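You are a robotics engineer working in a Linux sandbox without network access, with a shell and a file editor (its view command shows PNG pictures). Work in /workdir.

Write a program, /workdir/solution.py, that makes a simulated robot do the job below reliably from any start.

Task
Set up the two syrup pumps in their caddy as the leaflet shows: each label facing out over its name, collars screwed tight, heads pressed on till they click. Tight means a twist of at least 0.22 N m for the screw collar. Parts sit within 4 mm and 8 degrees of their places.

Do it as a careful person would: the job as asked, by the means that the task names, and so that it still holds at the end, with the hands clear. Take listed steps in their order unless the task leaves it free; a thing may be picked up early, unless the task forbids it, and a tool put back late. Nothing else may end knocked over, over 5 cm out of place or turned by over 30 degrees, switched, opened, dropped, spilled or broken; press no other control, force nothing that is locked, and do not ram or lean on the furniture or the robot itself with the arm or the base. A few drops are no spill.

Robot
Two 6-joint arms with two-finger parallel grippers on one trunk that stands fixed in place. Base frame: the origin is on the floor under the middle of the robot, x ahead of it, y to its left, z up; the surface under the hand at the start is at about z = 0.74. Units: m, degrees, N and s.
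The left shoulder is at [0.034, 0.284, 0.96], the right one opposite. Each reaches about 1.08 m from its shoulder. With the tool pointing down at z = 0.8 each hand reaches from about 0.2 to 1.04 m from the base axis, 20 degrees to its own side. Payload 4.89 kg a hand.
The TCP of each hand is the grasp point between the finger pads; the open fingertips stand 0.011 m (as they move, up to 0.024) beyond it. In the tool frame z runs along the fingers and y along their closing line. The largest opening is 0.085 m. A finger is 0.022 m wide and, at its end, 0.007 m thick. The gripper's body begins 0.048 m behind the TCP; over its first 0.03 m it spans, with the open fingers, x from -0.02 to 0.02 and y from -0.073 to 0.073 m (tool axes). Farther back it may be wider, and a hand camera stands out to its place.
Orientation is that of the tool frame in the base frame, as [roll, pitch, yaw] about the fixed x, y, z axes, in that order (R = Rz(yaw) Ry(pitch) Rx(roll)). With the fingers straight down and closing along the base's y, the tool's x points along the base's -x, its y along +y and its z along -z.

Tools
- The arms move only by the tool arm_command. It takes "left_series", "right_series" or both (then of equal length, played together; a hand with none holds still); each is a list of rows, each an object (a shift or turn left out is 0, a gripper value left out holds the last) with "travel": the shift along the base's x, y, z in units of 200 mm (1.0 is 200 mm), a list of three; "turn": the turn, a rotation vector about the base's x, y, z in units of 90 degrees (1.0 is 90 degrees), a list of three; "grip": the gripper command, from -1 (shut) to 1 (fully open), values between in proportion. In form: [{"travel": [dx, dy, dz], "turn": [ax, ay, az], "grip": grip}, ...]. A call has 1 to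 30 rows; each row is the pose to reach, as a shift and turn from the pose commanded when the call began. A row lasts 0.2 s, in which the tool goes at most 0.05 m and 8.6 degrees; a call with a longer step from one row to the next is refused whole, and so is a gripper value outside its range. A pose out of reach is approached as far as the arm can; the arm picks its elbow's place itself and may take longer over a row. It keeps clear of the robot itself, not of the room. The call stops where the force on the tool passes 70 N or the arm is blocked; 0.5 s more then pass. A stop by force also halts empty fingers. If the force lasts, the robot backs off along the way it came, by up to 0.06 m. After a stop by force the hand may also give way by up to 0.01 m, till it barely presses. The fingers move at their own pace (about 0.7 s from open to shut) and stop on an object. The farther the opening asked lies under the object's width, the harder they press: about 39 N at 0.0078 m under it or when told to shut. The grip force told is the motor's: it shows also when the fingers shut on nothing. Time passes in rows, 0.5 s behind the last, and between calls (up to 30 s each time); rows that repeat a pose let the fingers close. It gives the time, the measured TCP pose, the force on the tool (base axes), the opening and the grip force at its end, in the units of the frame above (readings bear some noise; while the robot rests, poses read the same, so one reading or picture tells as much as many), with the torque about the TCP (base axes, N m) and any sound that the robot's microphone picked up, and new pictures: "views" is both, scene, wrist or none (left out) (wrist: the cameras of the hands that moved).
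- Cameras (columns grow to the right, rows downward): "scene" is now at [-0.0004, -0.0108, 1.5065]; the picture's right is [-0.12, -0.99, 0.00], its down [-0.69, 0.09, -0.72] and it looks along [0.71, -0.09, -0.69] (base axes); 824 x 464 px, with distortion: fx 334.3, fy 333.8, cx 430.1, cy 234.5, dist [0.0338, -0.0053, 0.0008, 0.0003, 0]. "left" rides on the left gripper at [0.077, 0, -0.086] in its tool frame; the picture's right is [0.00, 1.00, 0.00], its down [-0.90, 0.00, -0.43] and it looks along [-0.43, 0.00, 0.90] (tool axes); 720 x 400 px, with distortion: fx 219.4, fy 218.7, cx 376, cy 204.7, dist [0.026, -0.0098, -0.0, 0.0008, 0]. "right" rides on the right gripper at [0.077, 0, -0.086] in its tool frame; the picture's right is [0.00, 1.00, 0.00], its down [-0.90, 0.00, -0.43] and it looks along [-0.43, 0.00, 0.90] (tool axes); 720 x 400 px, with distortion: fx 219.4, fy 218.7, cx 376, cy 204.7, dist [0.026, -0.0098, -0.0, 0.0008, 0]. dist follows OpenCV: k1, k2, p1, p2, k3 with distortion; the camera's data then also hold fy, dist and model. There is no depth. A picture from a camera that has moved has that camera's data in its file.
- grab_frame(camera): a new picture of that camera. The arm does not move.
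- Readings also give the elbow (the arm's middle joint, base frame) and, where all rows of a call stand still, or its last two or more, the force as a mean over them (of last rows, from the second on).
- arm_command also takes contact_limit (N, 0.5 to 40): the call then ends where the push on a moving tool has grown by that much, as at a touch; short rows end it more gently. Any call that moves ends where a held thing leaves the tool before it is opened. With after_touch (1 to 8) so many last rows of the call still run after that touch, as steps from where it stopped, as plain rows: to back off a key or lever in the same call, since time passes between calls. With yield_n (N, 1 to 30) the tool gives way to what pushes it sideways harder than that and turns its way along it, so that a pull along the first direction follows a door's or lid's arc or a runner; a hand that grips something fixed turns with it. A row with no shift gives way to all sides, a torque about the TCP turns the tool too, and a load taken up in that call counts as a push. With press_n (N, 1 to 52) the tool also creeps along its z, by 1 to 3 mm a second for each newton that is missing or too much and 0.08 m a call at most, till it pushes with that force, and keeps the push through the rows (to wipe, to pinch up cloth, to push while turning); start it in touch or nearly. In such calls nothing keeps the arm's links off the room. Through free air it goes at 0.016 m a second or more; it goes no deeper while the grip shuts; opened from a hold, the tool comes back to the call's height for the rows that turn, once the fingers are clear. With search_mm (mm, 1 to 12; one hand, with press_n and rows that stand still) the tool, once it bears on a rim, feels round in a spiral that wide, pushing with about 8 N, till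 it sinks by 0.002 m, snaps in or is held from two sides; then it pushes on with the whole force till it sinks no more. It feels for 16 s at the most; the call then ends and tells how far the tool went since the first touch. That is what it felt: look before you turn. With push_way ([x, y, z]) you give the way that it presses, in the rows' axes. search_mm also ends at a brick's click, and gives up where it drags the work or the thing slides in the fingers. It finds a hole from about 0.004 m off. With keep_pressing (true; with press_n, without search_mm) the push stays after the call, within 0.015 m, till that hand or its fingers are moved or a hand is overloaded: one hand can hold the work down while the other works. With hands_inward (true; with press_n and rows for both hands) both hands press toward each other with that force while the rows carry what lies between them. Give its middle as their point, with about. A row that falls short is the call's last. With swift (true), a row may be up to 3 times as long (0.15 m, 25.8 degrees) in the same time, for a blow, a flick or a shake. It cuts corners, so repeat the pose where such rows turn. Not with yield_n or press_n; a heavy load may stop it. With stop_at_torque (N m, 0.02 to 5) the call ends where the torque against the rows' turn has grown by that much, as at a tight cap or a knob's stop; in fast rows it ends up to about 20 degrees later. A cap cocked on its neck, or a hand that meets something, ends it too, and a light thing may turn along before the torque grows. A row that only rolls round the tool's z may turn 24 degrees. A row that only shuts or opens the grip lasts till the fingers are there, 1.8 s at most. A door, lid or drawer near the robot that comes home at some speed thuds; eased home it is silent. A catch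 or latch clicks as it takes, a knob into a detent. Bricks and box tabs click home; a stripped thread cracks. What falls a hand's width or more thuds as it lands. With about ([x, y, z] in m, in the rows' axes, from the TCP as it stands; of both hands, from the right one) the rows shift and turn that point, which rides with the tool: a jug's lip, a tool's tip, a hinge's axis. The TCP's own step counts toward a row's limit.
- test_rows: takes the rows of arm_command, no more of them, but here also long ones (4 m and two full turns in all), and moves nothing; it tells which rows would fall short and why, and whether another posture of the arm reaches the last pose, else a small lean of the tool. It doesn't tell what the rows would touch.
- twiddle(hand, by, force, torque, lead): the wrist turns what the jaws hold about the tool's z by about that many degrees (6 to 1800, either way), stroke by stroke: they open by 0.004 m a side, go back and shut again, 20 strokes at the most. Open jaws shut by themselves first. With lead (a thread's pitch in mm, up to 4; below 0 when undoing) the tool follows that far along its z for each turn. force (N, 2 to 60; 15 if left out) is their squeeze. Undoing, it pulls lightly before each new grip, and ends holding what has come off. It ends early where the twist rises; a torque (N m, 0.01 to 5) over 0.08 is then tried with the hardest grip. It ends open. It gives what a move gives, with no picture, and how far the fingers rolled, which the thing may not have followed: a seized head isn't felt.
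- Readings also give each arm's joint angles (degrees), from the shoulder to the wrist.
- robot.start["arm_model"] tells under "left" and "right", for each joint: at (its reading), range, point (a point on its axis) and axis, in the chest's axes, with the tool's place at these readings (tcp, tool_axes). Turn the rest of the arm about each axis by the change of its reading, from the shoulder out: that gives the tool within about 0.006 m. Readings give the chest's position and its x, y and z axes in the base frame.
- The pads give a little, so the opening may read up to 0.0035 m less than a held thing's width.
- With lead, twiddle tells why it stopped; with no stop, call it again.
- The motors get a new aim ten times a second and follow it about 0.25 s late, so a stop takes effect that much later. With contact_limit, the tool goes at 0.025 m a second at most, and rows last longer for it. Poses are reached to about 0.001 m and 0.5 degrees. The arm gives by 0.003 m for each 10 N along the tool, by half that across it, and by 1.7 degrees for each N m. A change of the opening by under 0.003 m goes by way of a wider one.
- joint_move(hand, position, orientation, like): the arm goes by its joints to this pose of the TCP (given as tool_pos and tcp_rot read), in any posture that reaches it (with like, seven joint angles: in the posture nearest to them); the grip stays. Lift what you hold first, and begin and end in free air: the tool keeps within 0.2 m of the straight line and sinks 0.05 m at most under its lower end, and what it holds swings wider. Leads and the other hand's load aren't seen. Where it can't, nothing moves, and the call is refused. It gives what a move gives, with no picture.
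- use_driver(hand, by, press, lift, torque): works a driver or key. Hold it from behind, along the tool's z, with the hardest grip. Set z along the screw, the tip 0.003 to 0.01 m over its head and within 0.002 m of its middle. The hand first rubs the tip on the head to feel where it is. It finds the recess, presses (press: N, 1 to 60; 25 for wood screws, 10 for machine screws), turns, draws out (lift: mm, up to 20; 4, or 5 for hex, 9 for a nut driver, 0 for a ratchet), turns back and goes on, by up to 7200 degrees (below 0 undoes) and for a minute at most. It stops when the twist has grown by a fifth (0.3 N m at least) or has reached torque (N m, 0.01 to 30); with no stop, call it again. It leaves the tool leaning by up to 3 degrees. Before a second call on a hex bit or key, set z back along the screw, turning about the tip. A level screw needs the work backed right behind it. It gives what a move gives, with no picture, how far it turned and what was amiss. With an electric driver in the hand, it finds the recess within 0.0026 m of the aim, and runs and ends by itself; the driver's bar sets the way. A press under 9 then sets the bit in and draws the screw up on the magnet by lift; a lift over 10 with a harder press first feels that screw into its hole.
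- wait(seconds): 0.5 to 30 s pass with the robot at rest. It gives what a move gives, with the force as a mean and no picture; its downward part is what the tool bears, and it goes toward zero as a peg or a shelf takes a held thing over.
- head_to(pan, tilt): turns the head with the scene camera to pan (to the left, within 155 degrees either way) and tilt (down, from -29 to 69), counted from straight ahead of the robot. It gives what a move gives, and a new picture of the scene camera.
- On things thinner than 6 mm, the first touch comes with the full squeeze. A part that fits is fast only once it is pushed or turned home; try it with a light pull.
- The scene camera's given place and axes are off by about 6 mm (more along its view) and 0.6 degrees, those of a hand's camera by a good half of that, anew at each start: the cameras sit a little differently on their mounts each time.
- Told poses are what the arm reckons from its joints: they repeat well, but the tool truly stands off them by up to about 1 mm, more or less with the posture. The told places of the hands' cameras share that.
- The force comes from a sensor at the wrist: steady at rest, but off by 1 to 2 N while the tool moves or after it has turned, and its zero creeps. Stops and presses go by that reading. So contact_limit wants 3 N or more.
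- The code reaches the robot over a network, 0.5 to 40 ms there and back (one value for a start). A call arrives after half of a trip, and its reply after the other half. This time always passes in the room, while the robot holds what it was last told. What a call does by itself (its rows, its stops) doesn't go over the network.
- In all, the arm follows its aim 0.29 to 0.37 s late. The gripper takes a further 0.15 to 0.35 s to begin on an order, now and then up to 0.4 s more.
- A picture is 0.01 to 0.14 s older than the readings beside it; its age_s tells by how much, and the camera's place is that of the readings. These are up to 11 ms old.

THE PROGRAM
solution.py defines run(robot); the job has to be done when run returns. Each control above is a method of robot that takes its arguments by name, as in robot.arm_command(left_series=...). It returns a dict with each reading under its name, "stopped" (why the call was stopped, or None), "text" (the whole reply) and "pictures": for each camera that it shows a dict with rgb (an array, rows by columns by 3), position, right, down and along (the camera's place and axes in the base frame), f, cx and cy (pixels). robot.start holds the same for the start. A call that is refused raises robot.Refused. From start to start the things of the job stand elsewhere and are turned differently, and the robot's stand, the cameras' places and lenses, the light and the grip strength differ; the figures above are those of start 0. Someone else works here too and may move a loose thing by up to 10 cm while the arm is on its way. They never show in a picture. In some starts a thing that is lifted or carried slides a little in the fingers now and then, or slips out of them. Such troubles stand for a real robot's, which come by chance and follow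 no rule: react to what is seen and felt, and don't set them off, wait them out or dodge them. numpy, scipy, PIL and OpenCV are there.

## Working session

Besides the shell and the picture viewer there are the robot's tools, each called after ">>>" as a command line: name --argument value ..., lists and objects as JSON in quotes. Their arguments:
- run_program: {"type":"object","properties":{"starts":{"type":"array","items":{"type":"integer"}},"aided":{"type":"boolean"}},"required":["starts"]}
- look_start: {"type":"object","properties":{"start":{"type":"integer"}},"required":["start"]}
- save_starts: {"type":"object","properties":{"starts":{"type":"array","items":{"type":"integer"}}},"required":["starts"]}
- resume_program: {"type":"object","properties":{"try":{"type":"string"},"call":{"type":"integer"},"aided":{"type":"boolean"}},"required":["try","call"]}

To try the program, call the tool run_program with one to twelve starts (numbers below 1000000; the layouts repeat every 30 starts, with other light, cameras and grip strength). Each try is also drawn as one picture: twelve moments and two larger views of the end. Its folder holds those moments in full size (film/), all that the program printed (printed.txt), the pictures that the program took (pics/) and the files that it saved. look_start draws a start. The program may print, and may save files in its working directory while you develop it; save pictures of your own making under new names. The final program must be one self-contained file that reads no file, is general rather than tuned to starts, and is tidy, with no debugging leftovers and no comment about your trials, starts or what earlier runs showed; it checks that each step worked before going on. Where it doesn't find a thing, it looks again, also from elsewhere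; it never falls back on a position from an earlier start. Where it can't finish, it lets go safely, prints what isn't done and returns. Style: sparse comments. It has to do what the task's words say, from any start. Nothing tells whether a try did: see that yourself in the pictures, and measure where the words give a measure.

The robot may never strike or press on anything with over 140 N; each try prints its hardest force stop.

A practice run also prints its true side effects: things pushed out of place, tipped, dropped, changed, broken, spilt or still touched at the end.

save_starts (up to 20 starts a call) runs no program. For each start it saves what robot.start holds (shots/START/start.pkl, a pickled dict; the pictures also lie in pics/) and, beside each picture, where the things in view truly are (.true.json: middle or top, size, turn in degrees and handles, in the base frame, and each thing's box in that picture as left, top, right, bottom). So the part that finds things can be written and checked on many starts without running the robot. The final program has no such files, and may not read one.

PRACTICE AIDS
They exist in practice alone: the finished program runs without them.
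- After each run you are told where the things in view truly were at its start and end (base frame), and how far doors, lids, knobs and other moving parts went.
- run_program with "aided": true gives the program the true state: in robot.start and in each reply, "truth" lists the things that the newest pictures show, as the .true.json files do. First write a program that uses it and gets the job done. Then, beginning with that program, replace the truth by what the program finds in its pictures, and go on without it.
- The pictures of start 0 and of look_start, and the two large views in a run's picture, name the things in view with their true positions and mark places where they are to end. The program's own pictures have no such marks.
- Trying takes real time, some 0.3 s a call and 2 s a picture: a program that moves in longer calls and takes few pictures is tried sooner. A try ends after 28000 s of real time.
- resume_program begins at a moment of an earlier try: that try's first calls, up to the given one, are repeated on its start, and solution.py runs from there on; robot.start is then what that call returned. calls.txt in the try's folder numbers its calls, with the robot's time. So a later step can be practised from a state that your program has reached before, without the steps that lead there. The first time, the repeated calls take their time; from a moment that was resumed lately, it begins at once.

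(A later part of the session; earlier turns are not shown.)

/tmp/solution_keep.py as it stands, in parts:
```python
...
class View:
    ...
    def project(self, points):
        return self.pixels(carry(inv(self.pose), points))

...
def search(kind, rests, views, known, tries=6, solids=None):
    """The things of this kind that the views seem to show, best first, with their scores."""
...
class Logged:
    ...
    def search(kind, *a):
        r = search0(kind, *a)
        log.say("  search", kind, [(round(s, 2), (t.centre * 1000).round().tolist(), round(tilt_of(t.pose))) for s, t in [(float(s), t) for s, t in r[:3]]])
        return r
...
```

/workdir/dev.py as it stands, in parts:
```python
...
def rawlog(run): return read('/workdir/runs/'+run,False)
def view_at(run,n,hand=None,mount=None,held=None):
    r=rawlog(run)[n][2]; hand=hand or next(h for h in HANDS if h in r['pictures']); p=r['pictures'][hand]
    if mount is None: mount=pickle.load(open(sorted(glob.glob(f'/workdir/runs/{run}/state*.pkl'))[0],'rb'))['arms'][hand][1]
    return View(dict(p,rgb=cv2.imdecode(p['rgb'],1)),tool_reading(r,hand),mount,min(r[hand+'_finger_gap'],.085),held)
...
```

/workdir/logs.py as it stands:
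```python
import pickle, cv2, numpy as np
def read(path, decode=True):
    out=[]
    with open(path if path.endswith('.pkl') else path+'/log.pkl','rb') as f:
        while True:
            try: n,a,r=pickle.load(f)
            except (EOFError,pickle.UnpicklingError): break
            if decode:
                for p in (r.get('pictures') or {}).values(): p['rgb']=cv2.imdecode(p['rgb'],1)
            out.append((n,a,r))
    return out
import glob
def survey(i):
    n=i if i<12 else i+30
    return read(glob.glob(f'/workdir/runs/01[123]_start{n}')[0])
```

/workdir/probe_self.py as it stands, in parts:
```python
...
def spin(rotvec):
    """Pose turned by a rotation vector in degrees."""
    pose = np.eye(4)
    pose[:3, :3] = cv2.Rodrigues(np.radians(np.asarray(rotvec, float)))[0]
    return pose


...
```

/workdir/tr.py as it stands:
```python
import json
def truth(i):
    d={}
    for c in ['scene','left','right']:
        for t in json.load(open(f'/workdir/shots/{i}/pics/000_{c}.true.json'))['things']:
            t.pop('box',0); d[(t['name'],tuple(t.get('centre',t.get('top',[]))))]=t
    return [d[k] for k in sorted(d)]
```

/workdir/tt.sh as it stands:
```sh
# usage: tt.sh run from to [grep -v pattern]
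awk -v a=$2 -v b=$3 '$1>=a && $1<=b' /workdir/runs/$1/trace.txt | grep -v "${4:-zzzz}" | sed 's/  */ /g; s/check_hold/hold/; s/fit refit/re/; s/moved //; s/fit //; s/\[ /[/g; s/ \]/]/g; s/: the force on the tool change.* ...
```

View /workdir/runs/015_start24/film.png

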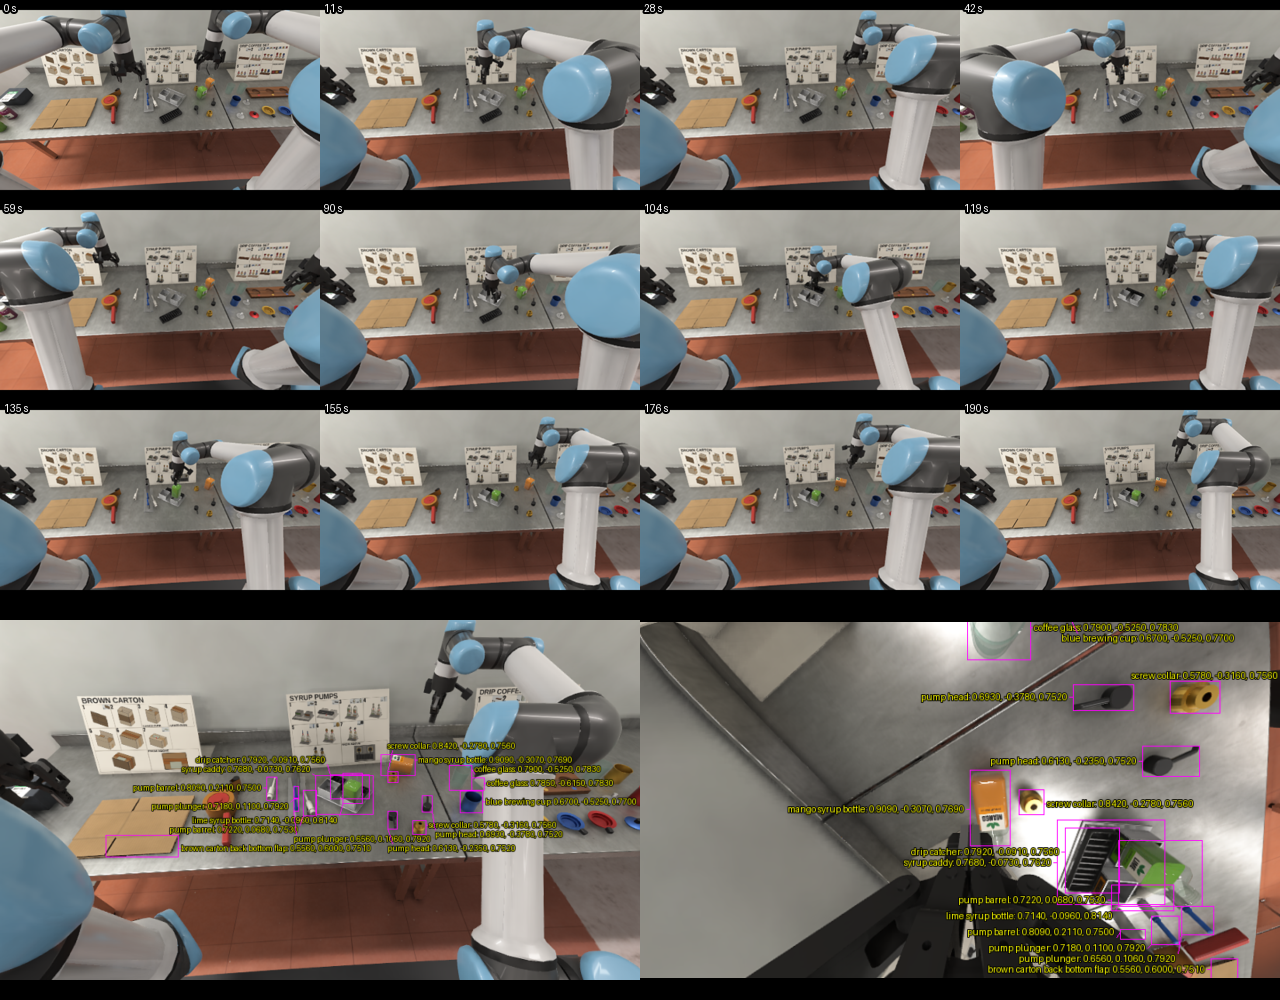

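```bash
cd /workdir && cat src/c_vision.py src/d_search.py
```

```text
# ---------------------------------------------------------------- pictures

CAMERA = shift([0.0768, 0, -0.0859]) @ spin(-Y * 25.5) @ spin(Z * 90)
# Straight stretches of the open hand's outline, in mm of the tool frame.
HAND_OUTLINE = np.array([
    [10.81, 43.01, 7.21, 10.58, 48.07, 7.72], [-5.43, 42.64, 10.98, 7.44, 42.53, 10.57],
    [-10.94, 42.49, -21.65, -11.51, 42.9, 9.82], [7.26, 55.55, -2.41, 7.16, 55.64, -19.85],
    [16.43, 21.78, -58.11, 16.33, 30.25, -48.21], [17.09, 38.28, -57.01, 16.8, 32.9, -63.39],
    [-11.78, 60.91, -47.31, -10.54, 61.36, -37.98], [12.04, 73.5, -40.98, 12.1, 70.99, -60.11],
    [10.02, 6.12, -48.95, 9.87, 10.16, -48.45], [10.79, -1.19, -51.23, 9.73, 2.66, -49.93],
    [7.13, 60.8, -31.54, 7.02, 65.59, -33.17]]).reshape(-1, 2, 3) * MM
SCATTER = np.random.default_rng(0).standard_normal((1200, 6)) * np.linspace(0, 1.3, 1200)[:, None] ** 0.3


def ramp(value, low, high):
    return np.clip((value - low) / (high - low), 0, 1)


def likeness(colour, rgb):
    """How much pixels look like a colour, from 0 to 1."""
    red, green, blue = (rgb[..., k] + 4 for k in range(3))
    top, least = np.maximum(np.maximum(red, green), blue), np.minimum(np.minimum(red, green), blue)
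    vivid = 1 - least / top
    if colour in ("black", "hole"):
        return ramp(top, 120, 60) * ramp(top - least, 40, 20)
    if colour == "green":
        return ramp(1 - np.maximum(red, blue) / green, 0.1, 0.25)
    if colour == "blue":
        return ramp(1 - red / blue, 0.15, 0.4)
    if colour in ("orange", "gold"):
        hue = (green - blue) / np.maximum(red - blue, 1)
        return ramp(1 - blue / red, 0.25, 0.5) * ramp(hue, 0.25, 0.4) * ramp(hue, 1.2, 1.0)
    if colour in ("white", "pale"):
        return ramp(least, 70, 190) * ramp(vivid, 0.35, 0.2)
    if colour == "ivory":
        return ramp((red + green) / 2 - blue, -5, 15) * likeness("white", rgb)
    if colour == "vivid":
        return np.maximum(ramp(vivid, 0.2, 0.3) * ramp(top, 30, 50), ramp(1 - 2 * red / (green + blue), 0.07, 0.12))
    return ramp(vivid, 0.5, 0.3)


def sample(image, pixels):
    flat = np.nan_to_num(pixels).reshape(len(pixels), -1, 2).astype(np.float32)
    values = cv2.remap(image, flat, None, cv2.INTER_CUBIC, borderMode=cv2.BORDER_REPLICATE)
    return values.reshape(pixels.shape[:-1] + image.shape[2:]).astype(np.float32)


class View:
    """A picture of a hand camera, free of distortion and colour cast."""

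    def __init__(self, picture, tool, mount, opening, held=None):
        self.tool, self.mount, self.opening, self.held = tool, mount, opening, [held] if held else []
        self.lens = np.array([[picture["f"], 0, picture["cx"]],
                              [0, picture.get("fy", picture["f"]), picture["cy"]], [0, 0, 1]])
        raw = np.asarray(picture["rgb"], np.float32)
        self.size = np.array(raw.shape[1::-1])
        source = cv2.initUndistortRectifyMap(self.lens, np.asarray(picture.get("dist", np.zeros(5)), float), None,
                                             self.lens, tuple(self.size), cv2.CV_32FC2)[0]
        self.framed = np.pad(((source > 2) & (source < self.size - 3)).all(-1)[3:-3, 3:-3], 3)
        some = raw[::4, ::4].reshape(-1, 3)
        grey = some[(np.ptp(some, axis=1) < 0.25 * some.max(1)) & (some[:, 1] > 60) & (some[:, 1] < 190)]
        cast = np.median(grey / grey.mean(1, keepdims=True), 0) if len(grey) else np.ones(3)
        self.rgb = np.clip(cv2.remap(raw, source, None, cv2.INTER_CUBIC) / cast, 0, 255).astype(np.uint8)

    @property
    def pose(self):
        return self.tool @ self.mount

    @property
    def eye(self):
        return self.pose[:3, 3]

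    def pixels(self, local):
        return local[..., :2] / np.maximum(local[..., 2:], 0.004) * np.diag(self.lens)[:2] + self.lens[:2, 2]

    def project(self, points):
        return self.pixels(carry(inv(self.pose), points))

    def cover(self, things, margin):
        """Mask of the pixels that these things take up."""
        mask = np.zeros(self.framed.shape, np.uint8)
        for thing in things:
            for solid in thing.solids:
                local = carry(inv(self.pose) @ thing.pose, np.r_[solid.corners, solid.edges[:, 0]])
                local = local[local[:, 2] > 0.005]
                if solid.colour != "camera" and len(local):
                    cv2.fillConvexPoly(mask, cv2.convexHull(np.round(self.pixels(local)).astype(np.int32)), 1)
        return cv2.dilate(mask, np.ones((2 * margin + 1,) * 2, np.uint8)) > 0

    def free(self):
        return self.framed & ~self.cover([Thing("hand", self.tool, gripper(round(self.opening / MM)))], 3)

    def shows(self, points):
        column, row = np.moveaxis(np.clip(np.round(self.project(points)), 0, self.size - 1).astype(int), -1, 0)
        return self.free[row, column]

    def crossings(self, points, things):
        """For the lines of sight through points: where they enter and leave each solid (0 at the point, 1 at the eye)."""
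        solids = [(thing.pose, solid) for thing in things for solid in thing.solids if solid.colour != "glass"]
        normals = [solid.normals @ pose[:3, :3].T for pose, solid in solids]
        offsets = np.concatenate([solid.offsets + n @ pose[:3, 3] for n, (pose, solid) in zip(normals, solids)])
        first = np.cumsum([0] + [len(n) for n in normals[:-1]])
        normals = np.concatenate(normals)
        height = (points @ normals.T - offsets + 0.0001).astype(np.float32)
        slope = ((self.eye - points) @ normals.T + 1e-9).astype(np.float32)
        where = -height / slope
        enter = np.maximum.reduceat(np.where(slope < 0, where, -np.inf), first, 1)
        leave = np.minimum.reduceat(np.where(slope > 0, where, np.inf), first, 1)
        return enter, leave, np.array([solid.colour for _, solid in solids])

    def sees(self, points, thing, others):
        """Which of these points of the thing are in the picture and not hidden."""
        enter, leave, _ = self.crossings(points.reshape(-1, 3), [thing, *self.in_the_way(thing, others)])
        return self.shows(points) & ~((enter < leave) & (leave > 0) & (enter < 1)).any(1).reshape(points.shape[:-1])

    def in_the_way(self, thing, others):
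        sight = thing.centre - self.eye
        return [other for other in others + self.held
                if norm(np.cross(other.centre - self.eye, unit(sight))) < other.radius + thing.radius]


def twist(change, pivot):
    """Small move: a shift and a turn in radians about the pivot."""
    return shift(change[:3]) @ spin_about(pivot, np.degrees(change[3:6]))


class Edges:
    """Model edges in one picture, with the picture's edges that lie across each of them."""

    STEP = 0.5

    def __init__(self, view, points, tangents, outward, colours, pivot, reach):
        pixels = view.project(points)
        along = view.project(points + tangents / 2) - view.project(points - tangents / 2)
        across = unit(along)[:, ::-1] * [1, -1]
        across *= np.sign(((view.project(points + outward * 1e-4) - pixels) * across).sum(1) + 1e-12)[:, None]
        self.weight = np.minimum(norm(along), 5.0) / 5
        slope = np.stack([((view.project(points + axis * 1e-5) - pixels) * across).sum(1) / 1e-5
                          for axis in (X, Y, Z)], 1)
        self.jacobian = np.c_[slope, np.cross(points - pivot, slope)]

        offsets = np.arange(-reach - 2, reach + 2.01, self.STEP)
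        spots = pixels[:, None] + across[:, None] * offsets[:, None]
        profile = np.mean([sample(view.rgb, spots + side * unit(along)[:, None]) for side in (-1, 0, 1)], 0)
        contrast = norm(profile[:, 4:-2] - profile[:, 2:-4])
        before, here, after = contrast[:, :-2], contrast[:, 1:-1], contrast[:, 2:]
        self.strength = ((here > before) & (here >= after)) * here ** 2 / (here ** 2 + 20.0 ** 2)
        self.offset = offsets[4:-4] + self.STEP * np.clip(
            (after - before) / np.maximum(4 * here - 2 * before - 2 * after, 1e-3), -0.5, 0.5)
        for colour in set(colours):
            rows = colours == colour
            like = likeness(colour.lstrip("~"), profile[rows])
            inner, outer = like[:, :-8], like[:, 8:]
            if colour[0] == "~" or colour in ("steel", "grey"):
                self.strength[rows] *= np.maximum(inner, outer)
            elif colour == "white":
                step = profile[rows, :-8] - profile[rows, 8:]
                warmer = ramp(step @ np.float32([0.5, 0.5, -1]), -2, 5)
                self.strength[rows] *= ramp(inner, 0.0, 0.6) * (0.5 * warmer + 0.5 * (step[..., 1] > 0))
            elif colour in ("black", "hole"):
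                self.strength[rows] *= (0.3 + 0.7 * inner) * (profile[rows, 5:-3] > profile[rows, 3:-5])[..., 1]
            else:
                self.strength[rows] *= ramp(inner - outer, 0.0, 0.5)
        best = np.argsort(-self.strength, 1)[:, :2 + int(reach) // 3]
        self.strength, self.offset = (np.take_along_axis(a, best, 1) for a in (self.strength, self.offset))


def best_change(edges, freedom):
    """The move within the freedom (6 x n, one standard deviation a column) that lays the edges best.

    Also gives how well each edge is then matched."""
    jacobian, weight, strength, offset = (np.concatenate([getattr(e, name) for e in edges])
                                          for name in ("jacobian", "weight", "strength", "offset"))
    jacobian = jacobian @ freedom
    count = freedom.shape[1]

    def match(shifts, blur):
        return strength * np.exp(-0.5 * ((offset - shifts[:, None]) / blur) ** 2)

    grid = np.arange(-40, 41) * 0.5
    some = np.arange(0, len(weight), 1 + len(weight) // 700)
    table = (strength[some, None] * np.exp(-0.5 * ((offset[some, None] - grid[:, None]) / 1.2) ** 2)).max(2)
    trials = SCATTER[:, :count]
    cells = np.clip(np.round(trials @ jacobian[some].T * 2) + 40, 0, 80).astype(int)
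    scores = table[np.arange(len(some)), cells] @ weight[some] - 0.3 * (trials ** 2).sum(1)
    results = []
    for change in trials[np.argsort(-scores)[:3]]:
        for blur in (1.5, 1.2, 1.0, 0.8, 0.7, 0.7, 0.7):
            share = match(jacobian @ change, blur)
            aim = (share * offset).sum(1) / (share.sum(1) + 1e-9)
            trust = weight * share.max(1)
            change = np.linalg.solve(jacobian.T @ (jacobian * trust[:, None]) + 0.5 * np.eye(count),
                                     jacobian.T @ (trust * aim))
        matched = match(jacobian @ change, 0.9).max(1)
        results.append((weight @ matched - 0.3 * change @ change, freedom @ change, matched))
    return max(results, key=lambda result: result[0])[1:]


def visible_edges(thing, view, others):
    """Edges of the thing that the view shows; the colours of those inside its outline begin with ~."""
    solids = thing.outlined
    colours = np.concatenate([[solid.colour] * len(solid.edges) for solid in solids])
    points, tangents, one, other = np.moveaxis(np.concatenate([s.edges for s in solids]) @ thing.pose[:3, :3].T, 1, 0)
    points = points + thing.pose[:3, 3]
    sight = view.eye - points
    faces = ((one * sight).sum(1) > 0).astype(int) + ((other * sight).sum(1) > 0)
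    keep = np.flatnonzero((faces == 1) | ((faces == 2) & ((one * other).sum(1) < 0.7)))
    keep = keep[view.shows(points[keep]) & (norm(sight[keep]) < 0.6)]
    if len(keep) < 4:
        return None
    enter, leave, crossed = view.crossings(points[keep], [thing, *view.in_the_way(thing, others)])
    hidden = ((enter < leave) & (leave > 0) & (enter < 1)).any(1)
    inner = (faces[keep] == 2) | ((enter < leave) & (crossed == colours[keep, None])).any(1)
    colours = np.where(inner, np.char.add("~", colours[keep]), colours[keep])[~hidden]
    keep = keep[~hidden]
    return (points[keep], tangents[keep], (one + other)[keep], colours) if len(keep) >= 4 else None


def freedom(*ways):
    """Columns for best_change: (axis, mm) for a shift, (axis, degrees, lever from the pivot) for a turn."""
    return np.array([np.r_[np.cross(axis, lever[0]), axis] * np.radians(amount) if lever
                     else np.r_[axis, 0 * axis] * amount * MM for axis, amount, *lever in ways]).T


def fit(thing, views, others, ways, reach=10):
    """The thing laid onto the pictures, the share of its outline that is matched, and how much of it is seen."""
    quality = seen = 0.0
    for scale, span in ((1.0, reach), (0.3, 4)):
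        edges, outline = [], []
        for view in views:
            found = visible_edges(thing, view, others)
            if found:
                edges.append(Edges(view, *found, thing.centre, span))
                outline.append(~np.char.startswith(found[3], "~") | (found[3] == "~steel"))
        if not edges:
            return thing, 0.0, 0.0
        change, matched = best_change(edges, ways * scale)
        thing = thing.moved(twist(change, thing.centre) @ thing.pose)
        weight = np.concatenate([e.weight for e in edges]) * np.concatenate(outline)
        seen = weight.sum()
        quality = weight @ matched / max(seen, 1e-6)
    return thing, quality, seen


def find_mount(views):
    """Where the camera truly sits on the hand, from the outline of the open fingers."""
    view = copy.copy(views[0])
    view.rgb, view.tool, view.mount = np.mean([v.rgb for v in views], 0).astype(np.float32), np.eye(4), CAMERA
    ends = np.r_[HAND_OUTLINE, HAND_OUTLINE[:, ::-1] * [1, -1, 1]]
    share = np.linspace(0, 1, 7)[:, None]
    points = (ends[:, :1] * (1 - share) + ends[:, 1:] * share).reshape(-1, 3)
    tangents = np.repeat((ends[:, 1] - ends[:, 0]) / 6, 7, 0)
    outward = np.cross(tangents, points - view.eye)
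    bright = cv2.GaussianBlur(np.clip(view.rgb[..., 1], 45, 90), (0, 0), 2.0)
    across = unit(view.project(points + outward * 0.01) - view.project(points))
    shifts = np.array(list(itertools.product(range(-8, 9), range(-8, 9), range(-14, 15, 2)))) * MM
    pixels = view.pixels(carry(inv(CAMERA), points) - shifts[:, None])
    contrast = (sample(bright, pixels + 2.5 * across) - sample(bright, pixels - 2.5 * across)).sum(1)
    view.mount = CAMERA @ shift(shifts[contrast.argmax()])
    ways = freedom(*[(axis, 3) for axis in (X, Y, Z)], *[(axis, 0.6, ON_THE_SPOT) for axis in (X, Y, Z)])
    for span in (6, 3):
        shown = view.project(points)[:, 1] < view.size[1] - 8
        edges = Edges(view, points[shown], tangents[shown], outward[shown], np.full(shown.sum(), "black"),
                      view.eye, span)
        view.mount = inv(twist(best_change([edges], ways)[0], view.eye)) @ view.mount
    return view.mount


# ---------------------------------------------------------------- finding things

CELL = 0.002
AREA = np.array([[0.40, -0.64], [1.20, 0.64]])
UPRIGHT = at()
# How a thing can lie: its pose, the yaws to try, and the colours to look for, each at its height (mm).
RESTS = {
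    "leaflet": [(UPRIGHT, range(-106, -73, 2), [("white", 6), ("steel", 3)])],
    "stand": [(UPRIGHT, range(0, 360, 3), [("hole", 126), ("steel", 3)])],
    "caddy": [(UPRIGHT, range(0, 360, 3), [("steel", 44.5), ("steel", 6)])],
    "lime": [(UPRIGHT, range(0, 90, 6), [("green", 88.95)])],
    "mango": [(UPRIGHT, range(0, 90, 6), [("orange", 88.95)])],
    "catcher": [(UPRIGHT, range(0, 180, 4), [("black", 10)])],
    "plunger": [(at(z=6), [0], [("blue", 75)]), (at(z=7) @ spin(X * 90), range(0, 360, 6), [("blue", 7)])],
    "collar": [(UPRIGHT, [0], [("gold", 16)]), (at(z=33) @ spin(X * 180), [0], [("gold", 22)]),
               (at(z=20) @ spin(X * 90), range(0, 360, 15), [("gold", 20)])],
    "head": [(pose, range(0, 360, 8), [("black", height), ("steel", height + 1)]) for pose, height in (
        (UPRIGHT, 19), (at(z=24) @ spin(Y * 180), 8),
        (at(z=15) @ spin(X * 11) @ spin(Y * 90), 11), (at(z=15) @ spin(X * 11) @ spin(-Y * 90), 11))],
    "barrel": [(at(z=4) @ spin(X * 84.7), range(0, 360, 4), [("ivory", 10), ("pale", 10), ("steel", 9)])],
}
COUNTS = {"plunger": 2, "collar": 2, "head": 2, "barrel": 2}
# The share of its outline that a thing in plain sight usually shows.
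USUAL = {"leaflet": 0.4, "stand": 0.65, "caddy": 0.62, "lime": 0.38, "mango": 0.42, "catcher": 0.62, "plunger": 0.7,
         "collar": 0.58, "head": 0.7, "barrel": 0.6}


def from_above(view, image, height, cell=CELL):
    """The image as it falls on a level plane; rows run along x, columns along y."""
    plane = np.array([[0, cell, AREA[0, 0]], [cell, 0, AREA[0, 1]], [0, 0, height], [0, 0, 1]])
    rows, columns = np.round((AREA[1] - AREA[0]) / cell).astype(int)
    onto = view.lens @ inv(view.pose)[:3] @ plane
    flat = cv2.warpPerspective(image.astype(np.float32), onto, (columns, rows),
                               flags=cv2.INTER_LINEAR | cv2.WARP_INVERSE_MAP)
    return flat * (np.add.outer(onto[2, 1] * np.arange(rows), onto[2, 0] * np.arange(columns)) + onto[2, 2] > 0.03)


def edge_directions(image):
    """Edges as vectors of the doubled angle, all clear ones of about the same length."""
    slope = cv2.Sobel(image, cv2.CV_32F, 0, 1) + 1j * cv2.Sobel(image, cv2.CV_32F, 1, 0)
    doubled = slope ** 2 / (np.abs(slope) ** 2 + 80.0 ** 2)
    return np.array([doubled.real, doubled.imag], np.float32)


def plan_view(views, colour, height, known):
    """What the views agree on at this height: the colour, or for bare steel the edges."""
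    tall = [Thing("", thing.pose, [solid]) for thing in known for solid in thing.solids
            if solid.colour != "glass" and carry(thing.pose, solid.corners)[:, 2].max() > height + 0.012]
    total = count = 0
    for view in views:
        shown = from_above(view, view.free & ~view.cover(tall + view.held, 1), height) > 0.99
        if colour == "steel":
            layers = edge_directions(from_above(view, view.rgb[..., 1], height))
        else:
            layers = from_above(view, likeness(colour, view.rgb.astype(np.float32)), height)[None]
        total, count = total + layers * shown, count + shown
    usual = total.sum() / max(count.sum(), 1) * (colour != "steel")
    plan = ((total - count * usual) / (count + 0.5)).astype(np.float32)
    if colour in ("ivory", "pale"):
        # Glare on the table is pale too, but wider than a part.
        plan[0] = cv2.morphologyEx(plan[0], cv2.MORPH_TOPHAT, np.ones((19, 19), np.uint8))
    return plan


def stencil(thing, colour, height):
    """What plan_view shows of a thing whose centre is at the origin."""
    span = int((thing.radius + 0.012) / CELL)
    x, y = np.mgrid[-span:span + 1, -span:span + 1] * CELL
    if colour in ("hole", "blue"):
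        thing = Thing("", thing.pose, [solid for solid in thing.solids if solid.colour == colour])
    distance = np.min([thing.distance(np.dstack([x, y, 0 * x + height + dz])) for dz in (-0.004, 0, 0.004)], 0)
    if colour == "steel":
        return np.float32(ramp(distance, 0.0015, -0.001) * 150)
    inner = distance <= 1e-6
    ring = ndimage.binary_dilation(inner, iterations=5) & ~ndimage.binary_dilation(inner)
    return np.float32(inner / inner.sum() - ring / ring.sum())


def guesses(kind, rest, views, known):
    """Likely poses of a thing, best first, with their scores."""
    pose, yaws, looks = rest
    pose = shift(-Thing(kind, pose).centre * [1, 1, 0]) @ pose
    plans = [plan_view(views, colour, TABLE + height * MM, known) for colour, height in looks]
    patterns = [stencil(Thing(kind, pose), colour, height * MM) for colour, height in looks]
    (rows, columns), span = plans[0].shape[1:], len(patterns[0]) // 2
    size = [fft.next_fast_len(length + span, True) for length in (rows, columns)]
    spectra = [fft.rfft2(plan, size) for plan in plans]

    def agreement(yaw):
        product = 0
        for (colour, _), pattern, spectrum in zip(looks, patterns, spectra):
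            turned = cv2.warpAffine(pattern, cv2.getRotationMatrix2D((span, span), yaw + 180.0, 1), pattern.shape)
            kernels = edge_directions(turned) if colour == "steel" else turned[None]
            product = product + (spectrum * fft.rfft2(kernels * (2 / np.abs(kernels).sum()), size)).sum(0)
        return fft.irfft2(product / len(looks), size)[span:span + rows, span:span + columns]

    found = []
    for sector in np.array_split(yaws, 1 + (yaws[-1] - yaws[0]) // 120):
        scores = np.array([agreement(yaw) for yaw in sector])
        best = scores.max(0)
        for row, column in np.argwhere((best == ndimage.maximum_filter(best, 15)) & (best > 0.08)):
            place = AREA[0] + np.array([row, column]) * CELL
            found.append((best[row, column], on_table(*place, sector[scores[:, row, column].argmax()]) @ pose))
    return sorted(found, key=lambda guess: -guess[0])


def lying_freedom(thing, mm=3.0):
    ways = [(X, mm), (Y, mm), (Z, np.degrees(mm * MM / thing.radius), ON_THE_SPOT)]
    if thing.kind == "barrel" or tilt_of(thing.pose) > 20:
        ways += [(Z, mm), (unit(np.cross(Z, thing.pose[:3, 2])), mm, ON_THE_SPOT)]
    return freedom(*ways)


def nearest_views(thing, views, count=8):
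    views = [view for view in views if view.shows(carry(thing.pose, thing.solids[0].corners)).any()]
    return sorted(views, key=lambda view: norm(view.eye - thing.centre))[:count]


def overlaps(thing, others):
    points = carry(thing.pose, [thing.middle, thing.solids[-1].pose[:3, 3]])
    return any(other.distance(points).min() < -0.001 or norm(other.centre - thing.centre) < 0.012 for other in others)


def search(kind, rests, views, known, tries=6, solids=None):
    """The things of this kind that the views seem to show, best first, with their scores."""
    results = []
    for rest in rests:
        things = ((score, Thing(kind, pose, solids)) for score, pose in guesses(kind, rest, views, known)
                  if kind != "leaflet" or (pose[0, 3] > 0.85 and abs(pose[1, 3]) < 0.35))
        for score, thing in itertools.islice(((s, t) for s, t in things if not overlaps(t, known)), tries):
            thing, quality, seen = fit(thing, nearest_views(thing, views), known, lying_freedom(thing), 7)
            if quality > 0.55 * USUAL[kind]:
                results.append((np.sqrt(score * quality) * seen / (seen + 5) / USUAL[kind], thing))
    kept = []
    for result in sorted(results, key=lambda result: -result[0]):
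        if not overlaps(result[1], known + [other[1] for other in kept]):
            kept.append(result)
    return kept


def face_colours(thing, frame, patches, views, others):
    """For each view of a face that looks along -y of the frame: its worth, and the pixels of each patch (x, z in mm)."""
    points = np.array([[(x, 0, z) for x in np.linspace(*across, 9) for z in np.linspace(*up, 5)]
                       for across, up in patches])
    points = carry(thing.pose @ frame, points * MM)
    for view in views:
        sight = view.eye - points.mean((0, 1))
        facing = unit(sight) @ -(thing.pose @ frame)[:3, 1]
        if facing < 0.2:
            continue
        shown = view.sees(points, thing, others)
        if shown.mean(1).min() > 0.4:
            pixels = sample(view.rgb, view.project(points))
            yield min(facing * (0.25 / norm(sight)) ** 2, 1.0), [rgb[keep] for rgb, keep in zip(pixels, shown)]


def label_votes(bottle, views, others):
    """For each side of a bottle, how clearly it shows a pale field over a vivid band (below 0: it does not)."""
    votes = []
    for turn in (0, 90, 180, 270):
        total = worth = 0.0
        for weight, patches in face_colours(bottle, spin(Z * turn) @ at(y=-28.2),
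                                            [((-17, 17), (58, 84)), ((-17, 17), (44, 51))], views, others):
            field, band = (np.mean(1 - (rgb.min(1) + 4) / (rgb.max(1) + 4)) for rgb in patches)
            total, worth = total + weight * np.clip((band - field - 0.15) / 0.15, -1, 1), worth + weight
        votes.append(total / (worth + 0.2))
    return np.array(votes)


def plate_vote(caddy, views, others):
    """Above 0 where the green name plate is the left one."""
    total = 0.0
    for side in (-1, 1):
        for weight, (rgb,) in face_colours(caddy, at(50 * side, -2.2), [((-23, 23), (30, 41))], views, others):
            total += side * weight * (likeness("orange", rgb) - likeness("green", rgb)).mean()
    return total


def table_edge(views, known):
    """Where the coloured floor ends and the table begins, along x."""
    rows = plan_view(views, "vivid", TABLE, known)[0, :, 200:-200].mean(1)
    return AREA[0, 0] + CELL * np.argmax(np.cumsum(rows[:130] - 0.25 - np.median(rows[130:])))


class Clutter:
    """The coloured things that are no part of the job, carved out of space picture by picture."""

    CELL, HEIGHTS = 0.006, np.arange(0.01, 0.125, 0.01)

    def __init__(self):
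        self.x, self.y = np.meshgrid(*(low + self.CELL * np.arange(round((high - low) / self.CELL))
                                       for low, high in AREA.T), indexing="ij")
        self.seen, self.filled = np.zeros((2, len(self.HEIGHTS), *self.x.shape))

    def add(self, view, known):
        vivid = likeness("vivid", cv2.GaussianBlur(view.rgb, (0, 0), 1.5).astype(np.float32))
        free = view.free & ~view.cover(known + view.held, 4)
        for seen, filled, height in zip(self.seen, self.filled, TABLE + self.HEIGHTS):
            shown = from_above(view, free, height, self.CELL) > 0.99
            seen += shown
            filled += shown * from_above(view, vivid, height, self.CELL)

    def boxes(self, known, edge):
        x, y = self.x, self.y
        room = np.min([thing.distance(np.dstack([x, y, 0 * x + TABLE + 0.01])) for thing in known], 0)
        open_table = (x > edge + 0.01) & (np.abs(y) < 0.53) & (room > 0.015)
        tops = np.zeros(x.shape)
        for seen, filled, height in zip(self.seen, self.filled, self.HEIGHTS):
            rooted = ndimage.maximum_filter(tops, 5) > height - 0.035
            tops[(seen - filled < np.minimum(0.25 * seen, 2.5)) & (seen > 2) & rooted & open_table] = height
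        labels = ndimage.label(ndimage.binary_opening(tops > 0.015, np.ones((2, 2))))[0]
        blocks = labels * 10000 + x // 0.055 * 100 + y // 0.055
        boxes = []
        for block in np.unique(blocks[labels > 0]):
            for low, high in ((0, 0.065), (0.065, 1)):
                cells = (blocks == block) & (labels > 0) & (tops > low) & (tops < high)
                if cells.any():
                    middle, size, yaw = cv2.minAreaRect(np.float32(np.c_[x[cells], y[cells]] / MM))
                    boxes.append(Thing("clutter", on_table(*np.multiply(middle, MM), yaw),
                                       [Solid("glass", size[0] + 12, size[1] + 12, 0, tops[cells].max() / MM + 3)]))
        return boxes
```

```bash
cd /workdir && export OMP_NUM_THREADS=1 OPENBLAS_NUM_THREADS=1 && cat mont.py; rm -f /tmp/a.png; cat > w3.py <<'E'
from dev import *
ims=[]
for run,name,a in (('015_start25','drip catcher',40),('015_start24','mango syrup bottle',73),('015_start64','drip catcher',55)):
    L=rawlog(run)
    ns=[n for n in range(a,len(L)) if L[n][2]['pictures']]
    for n in ns[:4]:
        t=[t for t in L[n][2]['truth'] if t['name']==name][0]
        v=view_at(run,n); u=v.project(np.array([t['centre']]))[0]; z=2.4
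        ims.append(cv2.warpAffine(v.rgb[...,::-1].copy(),np.array([[z,0,160-z*u[0]],[0,z,160-z*u[1]]]),(320,320),flags=cv2.INTER_CUBIC))
    print(run,ns,t)
cv2.imwrite('/tmp/a.png',np.vstack([np.hstack(ims[k:k+4]) for k in (0,4,8)]))
E
python w3.py
```

```text
import sys, cv2, numpy as np
def mont(files,out='/tmp/a.png',cols=2,scale=1.0,crop=None):
    T=[]
    for f in files:
        im=cv2.imread(f) if isinstance(f,str) else f
        if crop: im=im[crop[1]:crop[3],crop[0]:crop[2]]
        im=cv2.resize(im,None,fx=scale,fy=scale,interpolation=cv2.INTER_CUBIC if scale>1 else cv2.INTER_AREA)
        if isinstance(f,str): cv2.putText(im,f.split('/')[-1][:-4],(3,14),0,.5,(0,255,255))
        T.append(im)
    h=max(t.shape[0] for t in T); w=max(t.shape[1] for t in T)
    W=np.zeros((h*((len(T)+cols-1)//cols),w*cols,3),np.uint8)
    for i,t in enumerate(T): W[i//cols*h:i//cols*h+t.shape[0],i%cols*w:i%cols*w+t.shape[1]]=t
    cv2.imwrite(out,W)
015_start25 [42, 44, 47, 49] {'name': 'drip catcher', 'centre': [0.574, -0.081, 0.756], 'size': [0.16, 0.054, 0.017], 'yaw': -152.0, 'tilt': 5, 'foot_top_z': [0.74, 0.771]}
015_start24 [75, 77, 80, 82] {'name': 'mango syrup bottle', 'centre': [0.909, -0.307, 0.769], 'size': [0.056, 0.056, 0.132], 'yaw': -22.0, 'tilt': 90, 'foot_top_z': [0.74, 0.798]}
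015_start64 [57, 59, 61, 64] {'name': 'drip catcher', 'centre': [0.651, 0.019, 0.748], 'size': [0.16, 0.054, 0.017], 'yaw': 83.0, 'tilt': 0, 'foot_top_z': [0.74, 0.757]}
```

View /tmp/a.png

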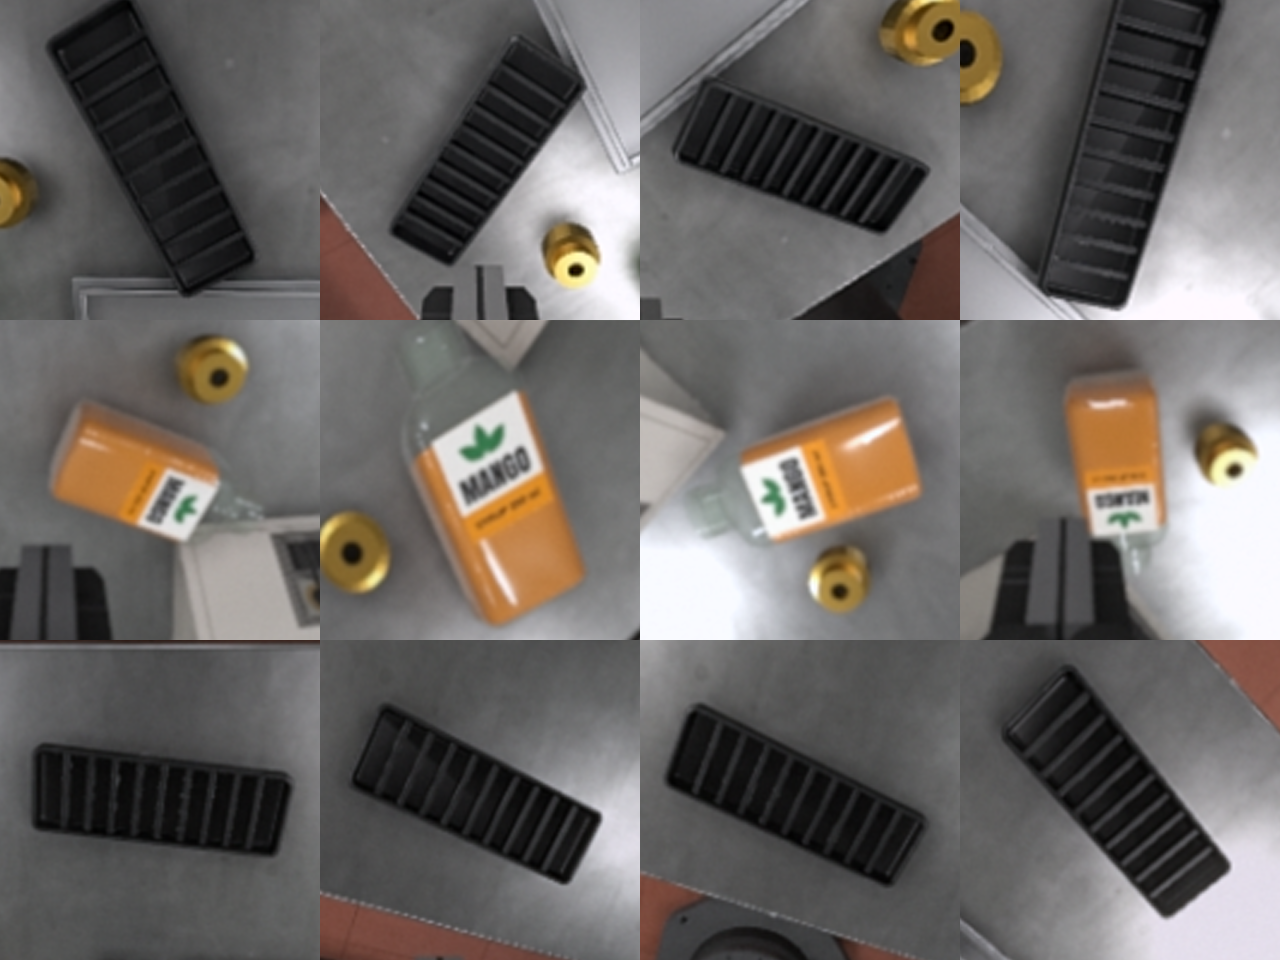

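```bash
cd /workdir && n=$(grep "INSERT catcher" runs/015_start69/trace.txt | head -1 | cut -d' ' -f1); bash tt.sh 015_start69 $((n-5)) $((n+10)); for s in 62 65; do echo == $s; n=$(grep "TROUBLE" runs/015_start$s/trace.txt | head -1 | cut -d' ' -f1); bash tt.sh 015_start$s $((n-7)) $n; done; echo; n=$(grep "TROUBLE" runs/015_start60/trace.txt | head -1 | cut -d' ' -f1); m=$(grep "SCREW" runs/015_start60/trace.txt | cut -d' ' -f1); echo $n $m
```

```text
34 . grasp/travel r 88.1 [669.1 46.1 811.8] F [2.2 0.1 -0.2] T [0.13, 0.3, -0.01] g 65.9 0.0 
35 . look/look r 88.9 [669.1 46.1 812.1] F [2.3 0. -0.1] T [0.17, 0.32, -0.01] g 65.9 0.2 
35 re catcher q 0.54 seen 95 [0.6 1.3 0.] [0. 0. 0.5] err [0.9 -1.3 0.5] yaw 180 tilt 0.0/0
36 . grasp/move r 90.0 [670.3 48.2 807.3] F [2.3 0. -0.2] T [0.13, 0.33, -0.02] g 65.9 0.1 
37 . grasp/feel r 92.9 [670.6 48. 767.5] F [0. -0.3 0.7] T [0.04, -0.01, 0.0] g 65.9 0.1 
38 . take/grip r 95.0 [670.6 48.1 767.6] F [0.2 -0.1 2.8] T [-0.01, 0.03, 0.01] g 54.0 22.3 
39 . pick/move r 96.5 [670. 48. 812.3] F [0. 0.1 -1.1] T [-0.01, -0.02, -0.02] g 54.0 22.0 
39 ADVANCE catcher caddy t=96.5
39 INSERT catcher caddy t=96.5
40 . carry_over/travel r 99.0 [809.1 -30.5 832.5] F [-1.1 0.2 -0.5] T [-0.09, -0.14, 0.0] g 54.0 22.2 
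41 . look/look r 99.9 [809.1 -30.5 832.5] F [-1. 0.1 -0.8] T [-0.06, -0.15, 0.01] g 54.0 21.9 
41 hold catcher q 0.66 seen 64 [0.1 -0.1 -0.5] [0. 0. -0.1] err [0.1 -1.1 -0.1] yaw 180 tilt 0.1/0
41 re caddy q 0.61 seen 296 [-0.2 0.2 0.] [0. 0. 0.] err [0.7 0.1 0.5] yaw -0 tilt 0.0/0
42 . lower/move r 101.0 [809.2 -30.3 816.1] F [-0.8 0.1 -0.5] T [-0.05, -0.12, 0.02] g 54.0 21.7 
43 . lower/feel r 105.8 [809.4 -29.8 781.] F [-0.4 -0.6 -0.5] T [0.09, -0.05, -0.01] g 54.0 21.7 d) TOUCH
44 . insert/lower r 107.0 [810.8 -29.8 783.3] F [-1.5 -0.3 -0.9] T [0.08, 0.03, 0.1] g 54.0 21.9 
45 . lower/feel r 108.5 [810.7 -29.9 778.7] F [-0.5 -0.2 1.8] T [0.06, -0.04, 0.02] g 54.0 22.0 ) TOUCH
46 . settle/grip r 110.0 [810.6 -29.9 778.6] F [-0.4 0.2 0.6] T [-0.02, -0.06, 0.02] g 65.9 0.1 
47 . settle/move r 111.3 [810.4 -29.8 814.4] F [0.1 0.3 -0.7] T [-0.03, -0.01, -0.02] g 65.9 0.1 
48 . settle/look r 112.2 [810.5 -29.8 814.1] F [0. -0.1 -0.1] T [0.03, -0.02, 0.0] g 65.9 0.0 
48 re catcher q 0.58 seen 97 [0.4 -1.4 0.] [0. 0. -0.] err [-2. -3.2 -3.5] yaw -0 tilt 0.0/2
48 ADVANCE lime caddy t=112.2
48 GRASP lime@[926. -193. 806.] right 0.3 tilt 15 t=112.2
49 . grasp/travel r 116.9 [922.8 -190. 963.2] F [-1.8 0.1 0.9] T [-0.19, -0.24, 0.04] g 42.0 0.1 
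== 62
81 . settle/move r 186.0 [855.6 28.1 920.6] F [0. -0.6 -0.4] T [0.1, -0.01, 0.0] g 42.9 0.0 
82 . settle/look r 186.9 [855.7 28. 920.6] F [0.1 -0.5 -0.1] T [0.07, 0.0, -0.01] g 42.9 0.1 
82 re mango q 0.60 seen 45 [-0.2 0.2 0.] [0. 0. -0.] err [0.4 -0.6 0.] yaw -0 tilt 0.0/0
83 . look_from/travel r 192.2 [827.9 -86.8 978.5] F [2.3 4.9 6.3] T [-0.73, 0.31, 0.0] g 42.9 0.0 
84 . look_from/travel r 195.4 [900.2 -110.5 978.] F [4.3 6.4 8.5] T [-0.95, 0.81, -0.16] g 42.9 0.1 
85 . look_from/look r 196.3 [900.2 -110.9 978.4] F [3.8 6.9 8.4] T [-1.01, 0.73, -0.19] g 42.9 0.1 
85 ADVANCE barrel lime t=196.3
85 GRASP barrel@[537. 126. 751.] left 0.4 tilt 45 t=196.3
86 . park/travel r 201.1 [419.8 -568.9 1100.3] F [1.5 2.7 2.7] T [-0.36, 0.21, -0.03] g 42.9 0.0 
87 . grasp/travel l 205.1 [509.6 50.8 930.1] F [-0.5 2.7 -3.7] T [0.11, -0.14, -0.19] g 33.6 0.0 
88 . look/look l 206.0 [509.4 50.7 930.] F [-0.2 3. -3.9] T [0.08, -0.1, -0.17] g 33.6 0.0 
88 look barrel q 0.10 seen 48 [0.4 1.5 0.2] [-0.1 0. -0.5] err [39.9 3.1 11.3] yaw 164 tilt 90.5/84
88 TROUBLE the barrel is not where it was
88 ADVANCE barrel lime t=206.0
88 FIND barrel@[610. 96. 761.] t=206.0
== 65
106 . look/look l 236.5 [856.9 185.4 930.] F [2.9 0.4 1.8] T [0.06, 0.4, -0.15] g 19.5 0.1 
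106 re barrel q 0.90 seen 53 [-0.3 -0. 1.7] [0.4 -0.8 -0.2] err [0.9 0.4 2.1] yaw -2 tilt 83.6/82
107 . grasp/travel l 237.9 [857.1 185. 818.6] F [2.7 0.4 1.4] T [0.06, 0.38, -0.14] g 19.5 0.2 
108 . look/look l 238.7 [857. 185. 818.8] F [3.3 0.5 1.5] T [0.05, 0.46, -0.16] g 19.5 0.1 
108 re barrel q 0.86 seen 54 [0.7 0.9 1.9] [0.4 -0.9 0.2] err [1.7 1.2 4.] yaw -1 tilt 84.5/82
109 . grasp/move l 239.8 [857. 186.6 816.2] F [3.5 -0.5 2.] T [0.2, 0.49, -0.17] g 19.5 0.0 
110 . grasp/feel l 242.6 [857.3 186.7 775.6] F [-0.6 0. 0.7] T [0.02, -0.09, 0.04] g 19.5 0.1 
111 . take/grip l 244.2 [857.5 186.5 777.6] F [0.1 0. 3.4] T [-0.01, 0.05, 0.0] g 0.0 31.5 
112 . grasp/grip l 245.7 [857.5 186.5 775.4] F [0.2 0.1 0.3] T [-0.01, 0.03, 0.0] g 19.9 0.0 
113 . grasp/move l 246.9 [856.5 186.6 820.5] F [0.2 0.8 0.3] T [-0.08, 0.04, -0.02] g 19.9 0.1 
113 TROUBLE the fingers missed the barrel
113 ADVANCE barrel mango t=246.9
113 FIND barrel@[843. 173. 757.] t=246.9

333 190 274 340
```

```bash
cd /workdir && export OMP_NUM_THREADS=1 OPENBLAS_NUM_THREADS=1 && cat > w4.py <<'E'
import re,glob,numpy as np
np.set_printoptions(precision=1,suppress=True,linewidth=200)
R=[]
for f in sorted(glob.glob('/workdir/runs/01[45]*/trace.txt')):
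    st=None
    for l in open(f):
        if 'GRASP barrel' in l: st=[]; tilt=l.split('tilt')[1].split()[0]
        elif st is not None and 'fit refit barrel' in l and 'err' in l:
            v=[np.array(x.split(),float) for x in re.findall(r'\[([^\]]*)\]',l)]
            t=re.search(r'tilt ([\d.]+)/(\d+)',l)
            st.append((v[2]-v[0],v[2],float(t[1]),float(t[2])))
            if len(st)==2:
                print(f.split('/')[-2][2:],tilt,st[0][0],st[0][1],st[1][1],st[1][2:]); R.append([st[0][0],st[0][1],st[1][1]]); st=None
R=np.array(R); print(R.mean(0),R.std(0))
E
python w4.py | sed 's/  */ /g' | tail -32; grep -h -A12 "INSERT catcher" runs/01[45]*/trace.txt | grep "lower/feel\|INSERT" | sed 's/  */ /g' | awk '/INSERT/{printf "\n"} /feel/{match($0,/ [0-9.]+ ?\] F/); printf "%s ", substr($0,RSTART,RLENGTH-3)}' | tr '\n' ';'
python - <<'E'
from dev import *
L=rawlog('015_start69')
for n in (41,48):
    T={t['name']:t for t in L[n][2]['truth']}; c,k=T['syrup caddy'],T['drip catcher']
    print(c['centre'],c['yaw'],k, spin(-Z*c['yaw'])[:3,:3]@(np.array(k['centre'])-c['centre'])*1000)
E
```

```text
4_start11 45 [-0.6 -0.1 1. ] [-1.4 1.2 -1.1] [-1.8 -0.1 0.3] (84.4, 84.0)
4_start11 90 [-0.3 0.7 0.4] [-0.2 0.7 1.4] [-0.3 0.5 1.5] (87.8, 87.0)
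4_start11 45 [0. 0.7 1.2] [-0.2 1.6 -0.1] [1.3 2.3 0.2] (89.1, 84.0)
4_start13 60 [3.9 0.4 0.8] [ 0.5 0.6 -0.1] [0.2 1. 1. ] (83.2, 84.0)
4_start22 45 [ 0.2 0. -0.4] [0.3 0.4 1.5] [-0.3 0. 1.7] (85.1, 85.0)
4_start22 75 [-0.3 0.2 -0.5] [0.4 0.3 0.9] [ 0.4 0.2 -0.6] (84.3, 84.0)
4_start24 45 [ 0.4 -0.3 0.3] [ 0.8 -0.1 1.8] [-0.1 -0.4 3.5] (85.1, 84.0)
4_start24 45 [ 0.6 0.4 -0.4] [0.7 0.6 1.1] [0. 0.6 0.5] (87.7, 88.0)
4_start25 45 [ 0.4 0.3 -0.4] [-0.6 1.2 0.3] [-0.9 1.3 2. ] (85.0, 84.0)
4_start25 45 [-0.4 -0.1 0.1] [-1.9 1.4 -0.3] [-0.9 0.8 -0. ] (85.4, 84.0)
4_start7 45 [ 0.5 0.6 -0.7] [ 0.5 1. -0.3] [-0.5 0.6 0.5] (84.6, 84.0)
4_start7 75 [ 0.3 -0.3 0. ] [ 0.2 -0.2 2. ] [ 0.4 -0.5 1. ] (86.2, 84.0)
5_start60 90 [-0.4 -0.3 0.4] [ 0.1 -0.3 1.3] [-0.1 -0.1 1.2] (87.9, 87.0)
5_start60 45 [ 0. 0.5 -0.8] [-0.5 0.5 -0. ] [-0.4 -0.1 1. ] (85.3, 84.0)
5_start60 45 [ 0.7 -0.6 0.4] [0.8 0.2 2.5] [0.5 0.4 2. ] (85.0, 84.0)
5_start63 75 [-1.8 -1. -0.2] [-1.6 -0.1 0.9] [-1.8 -1.2 0. ] (87.6, 87.0)
5_start65 60 [-0.1 -0.8 -0.3] [-0.4 -0.1 3.2] [-0. -0.2 2.4] (84.8, 84.0)
5_start65 90 [1.2 0.4 0.4] [0.9 0.4 2.1] [1.7 1.2 4. ] (84.5, 82.0)
5_start68 45 [-0.1 -0.4 0.1] [0.1 0.2 1.7] [0.5 0.3 1.6] (84.9, 84.0)
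5_start68 75 [ 0.1 0.2 -0.1] [0.4 0.5 1.5] [1.6 0.9 0.1] (84.5, 84.0)
5_start69 75 [ 0. -0.8 -0.2] [ 0.3 -0.7 1.2] [-0.7 -1.6 -0.6] (87.4, 87.0)
5_start75 75 [-0.3 0.1 0.2] [-0.7 0.3 0.7] [-0.7 0.4 0.1] (84.2, 84.0)
5_start87 110 [ 0. -0.6 0.2] [-0.8 1.1 3.6] [-0. 1.5 3.7] (86.6, 84.0)
5_start87 45 [-0.1 3.3 4.2] [-1.9 0.8 1.7] [-0.7 -0.1 0.6] (85.5, 85.0)
5_start87 90 [ 0.2 0.3 -0.3] [-0. 0.1 1.2] [-0.6 -0. 2.4] (86.0, 84.0)
[[ 0.2 0.1 0.2]
 [-0.2 0.5 1.1]
 [-0.1 0.3 1.2]] [[0.9 0.8 0.9]
 [0.8 0.6 1.1]
 [0.9 0.8 1.3]]
; 776.  ; 775.9 ; 775.1 ; 775.4 ; 775.1 ; 775.4 ; 775.5 ;; 775.6 ; 775.3 ; 775.4 ; 775.3 ; 775.7 ; 781.   778.7 ; 775.6 ; 775.7 [0.839, -0.03, 0.762] -90.0 {'name': 'drip catcher', 'centre': [0.809, -0.029, 0.813], 'size': [0.16, 0.054, 0.017], 'yaw': -90.0, 'tilt': 0, 'foot_top_z': [0.805, 0.822]} [ -1. -30.  51.]
[0.839, -0.03, 0.762] -90.0 {'name': 'drip catcher', 'centre': [0.811, -0.028, 0.76], 'size': [0.16, 0.054, 0.017], 'yaw': -90.0, 'tilt': 2, 'foot_top_z': [0.748, 0.771]} [ -2. -28.  -2.]
```

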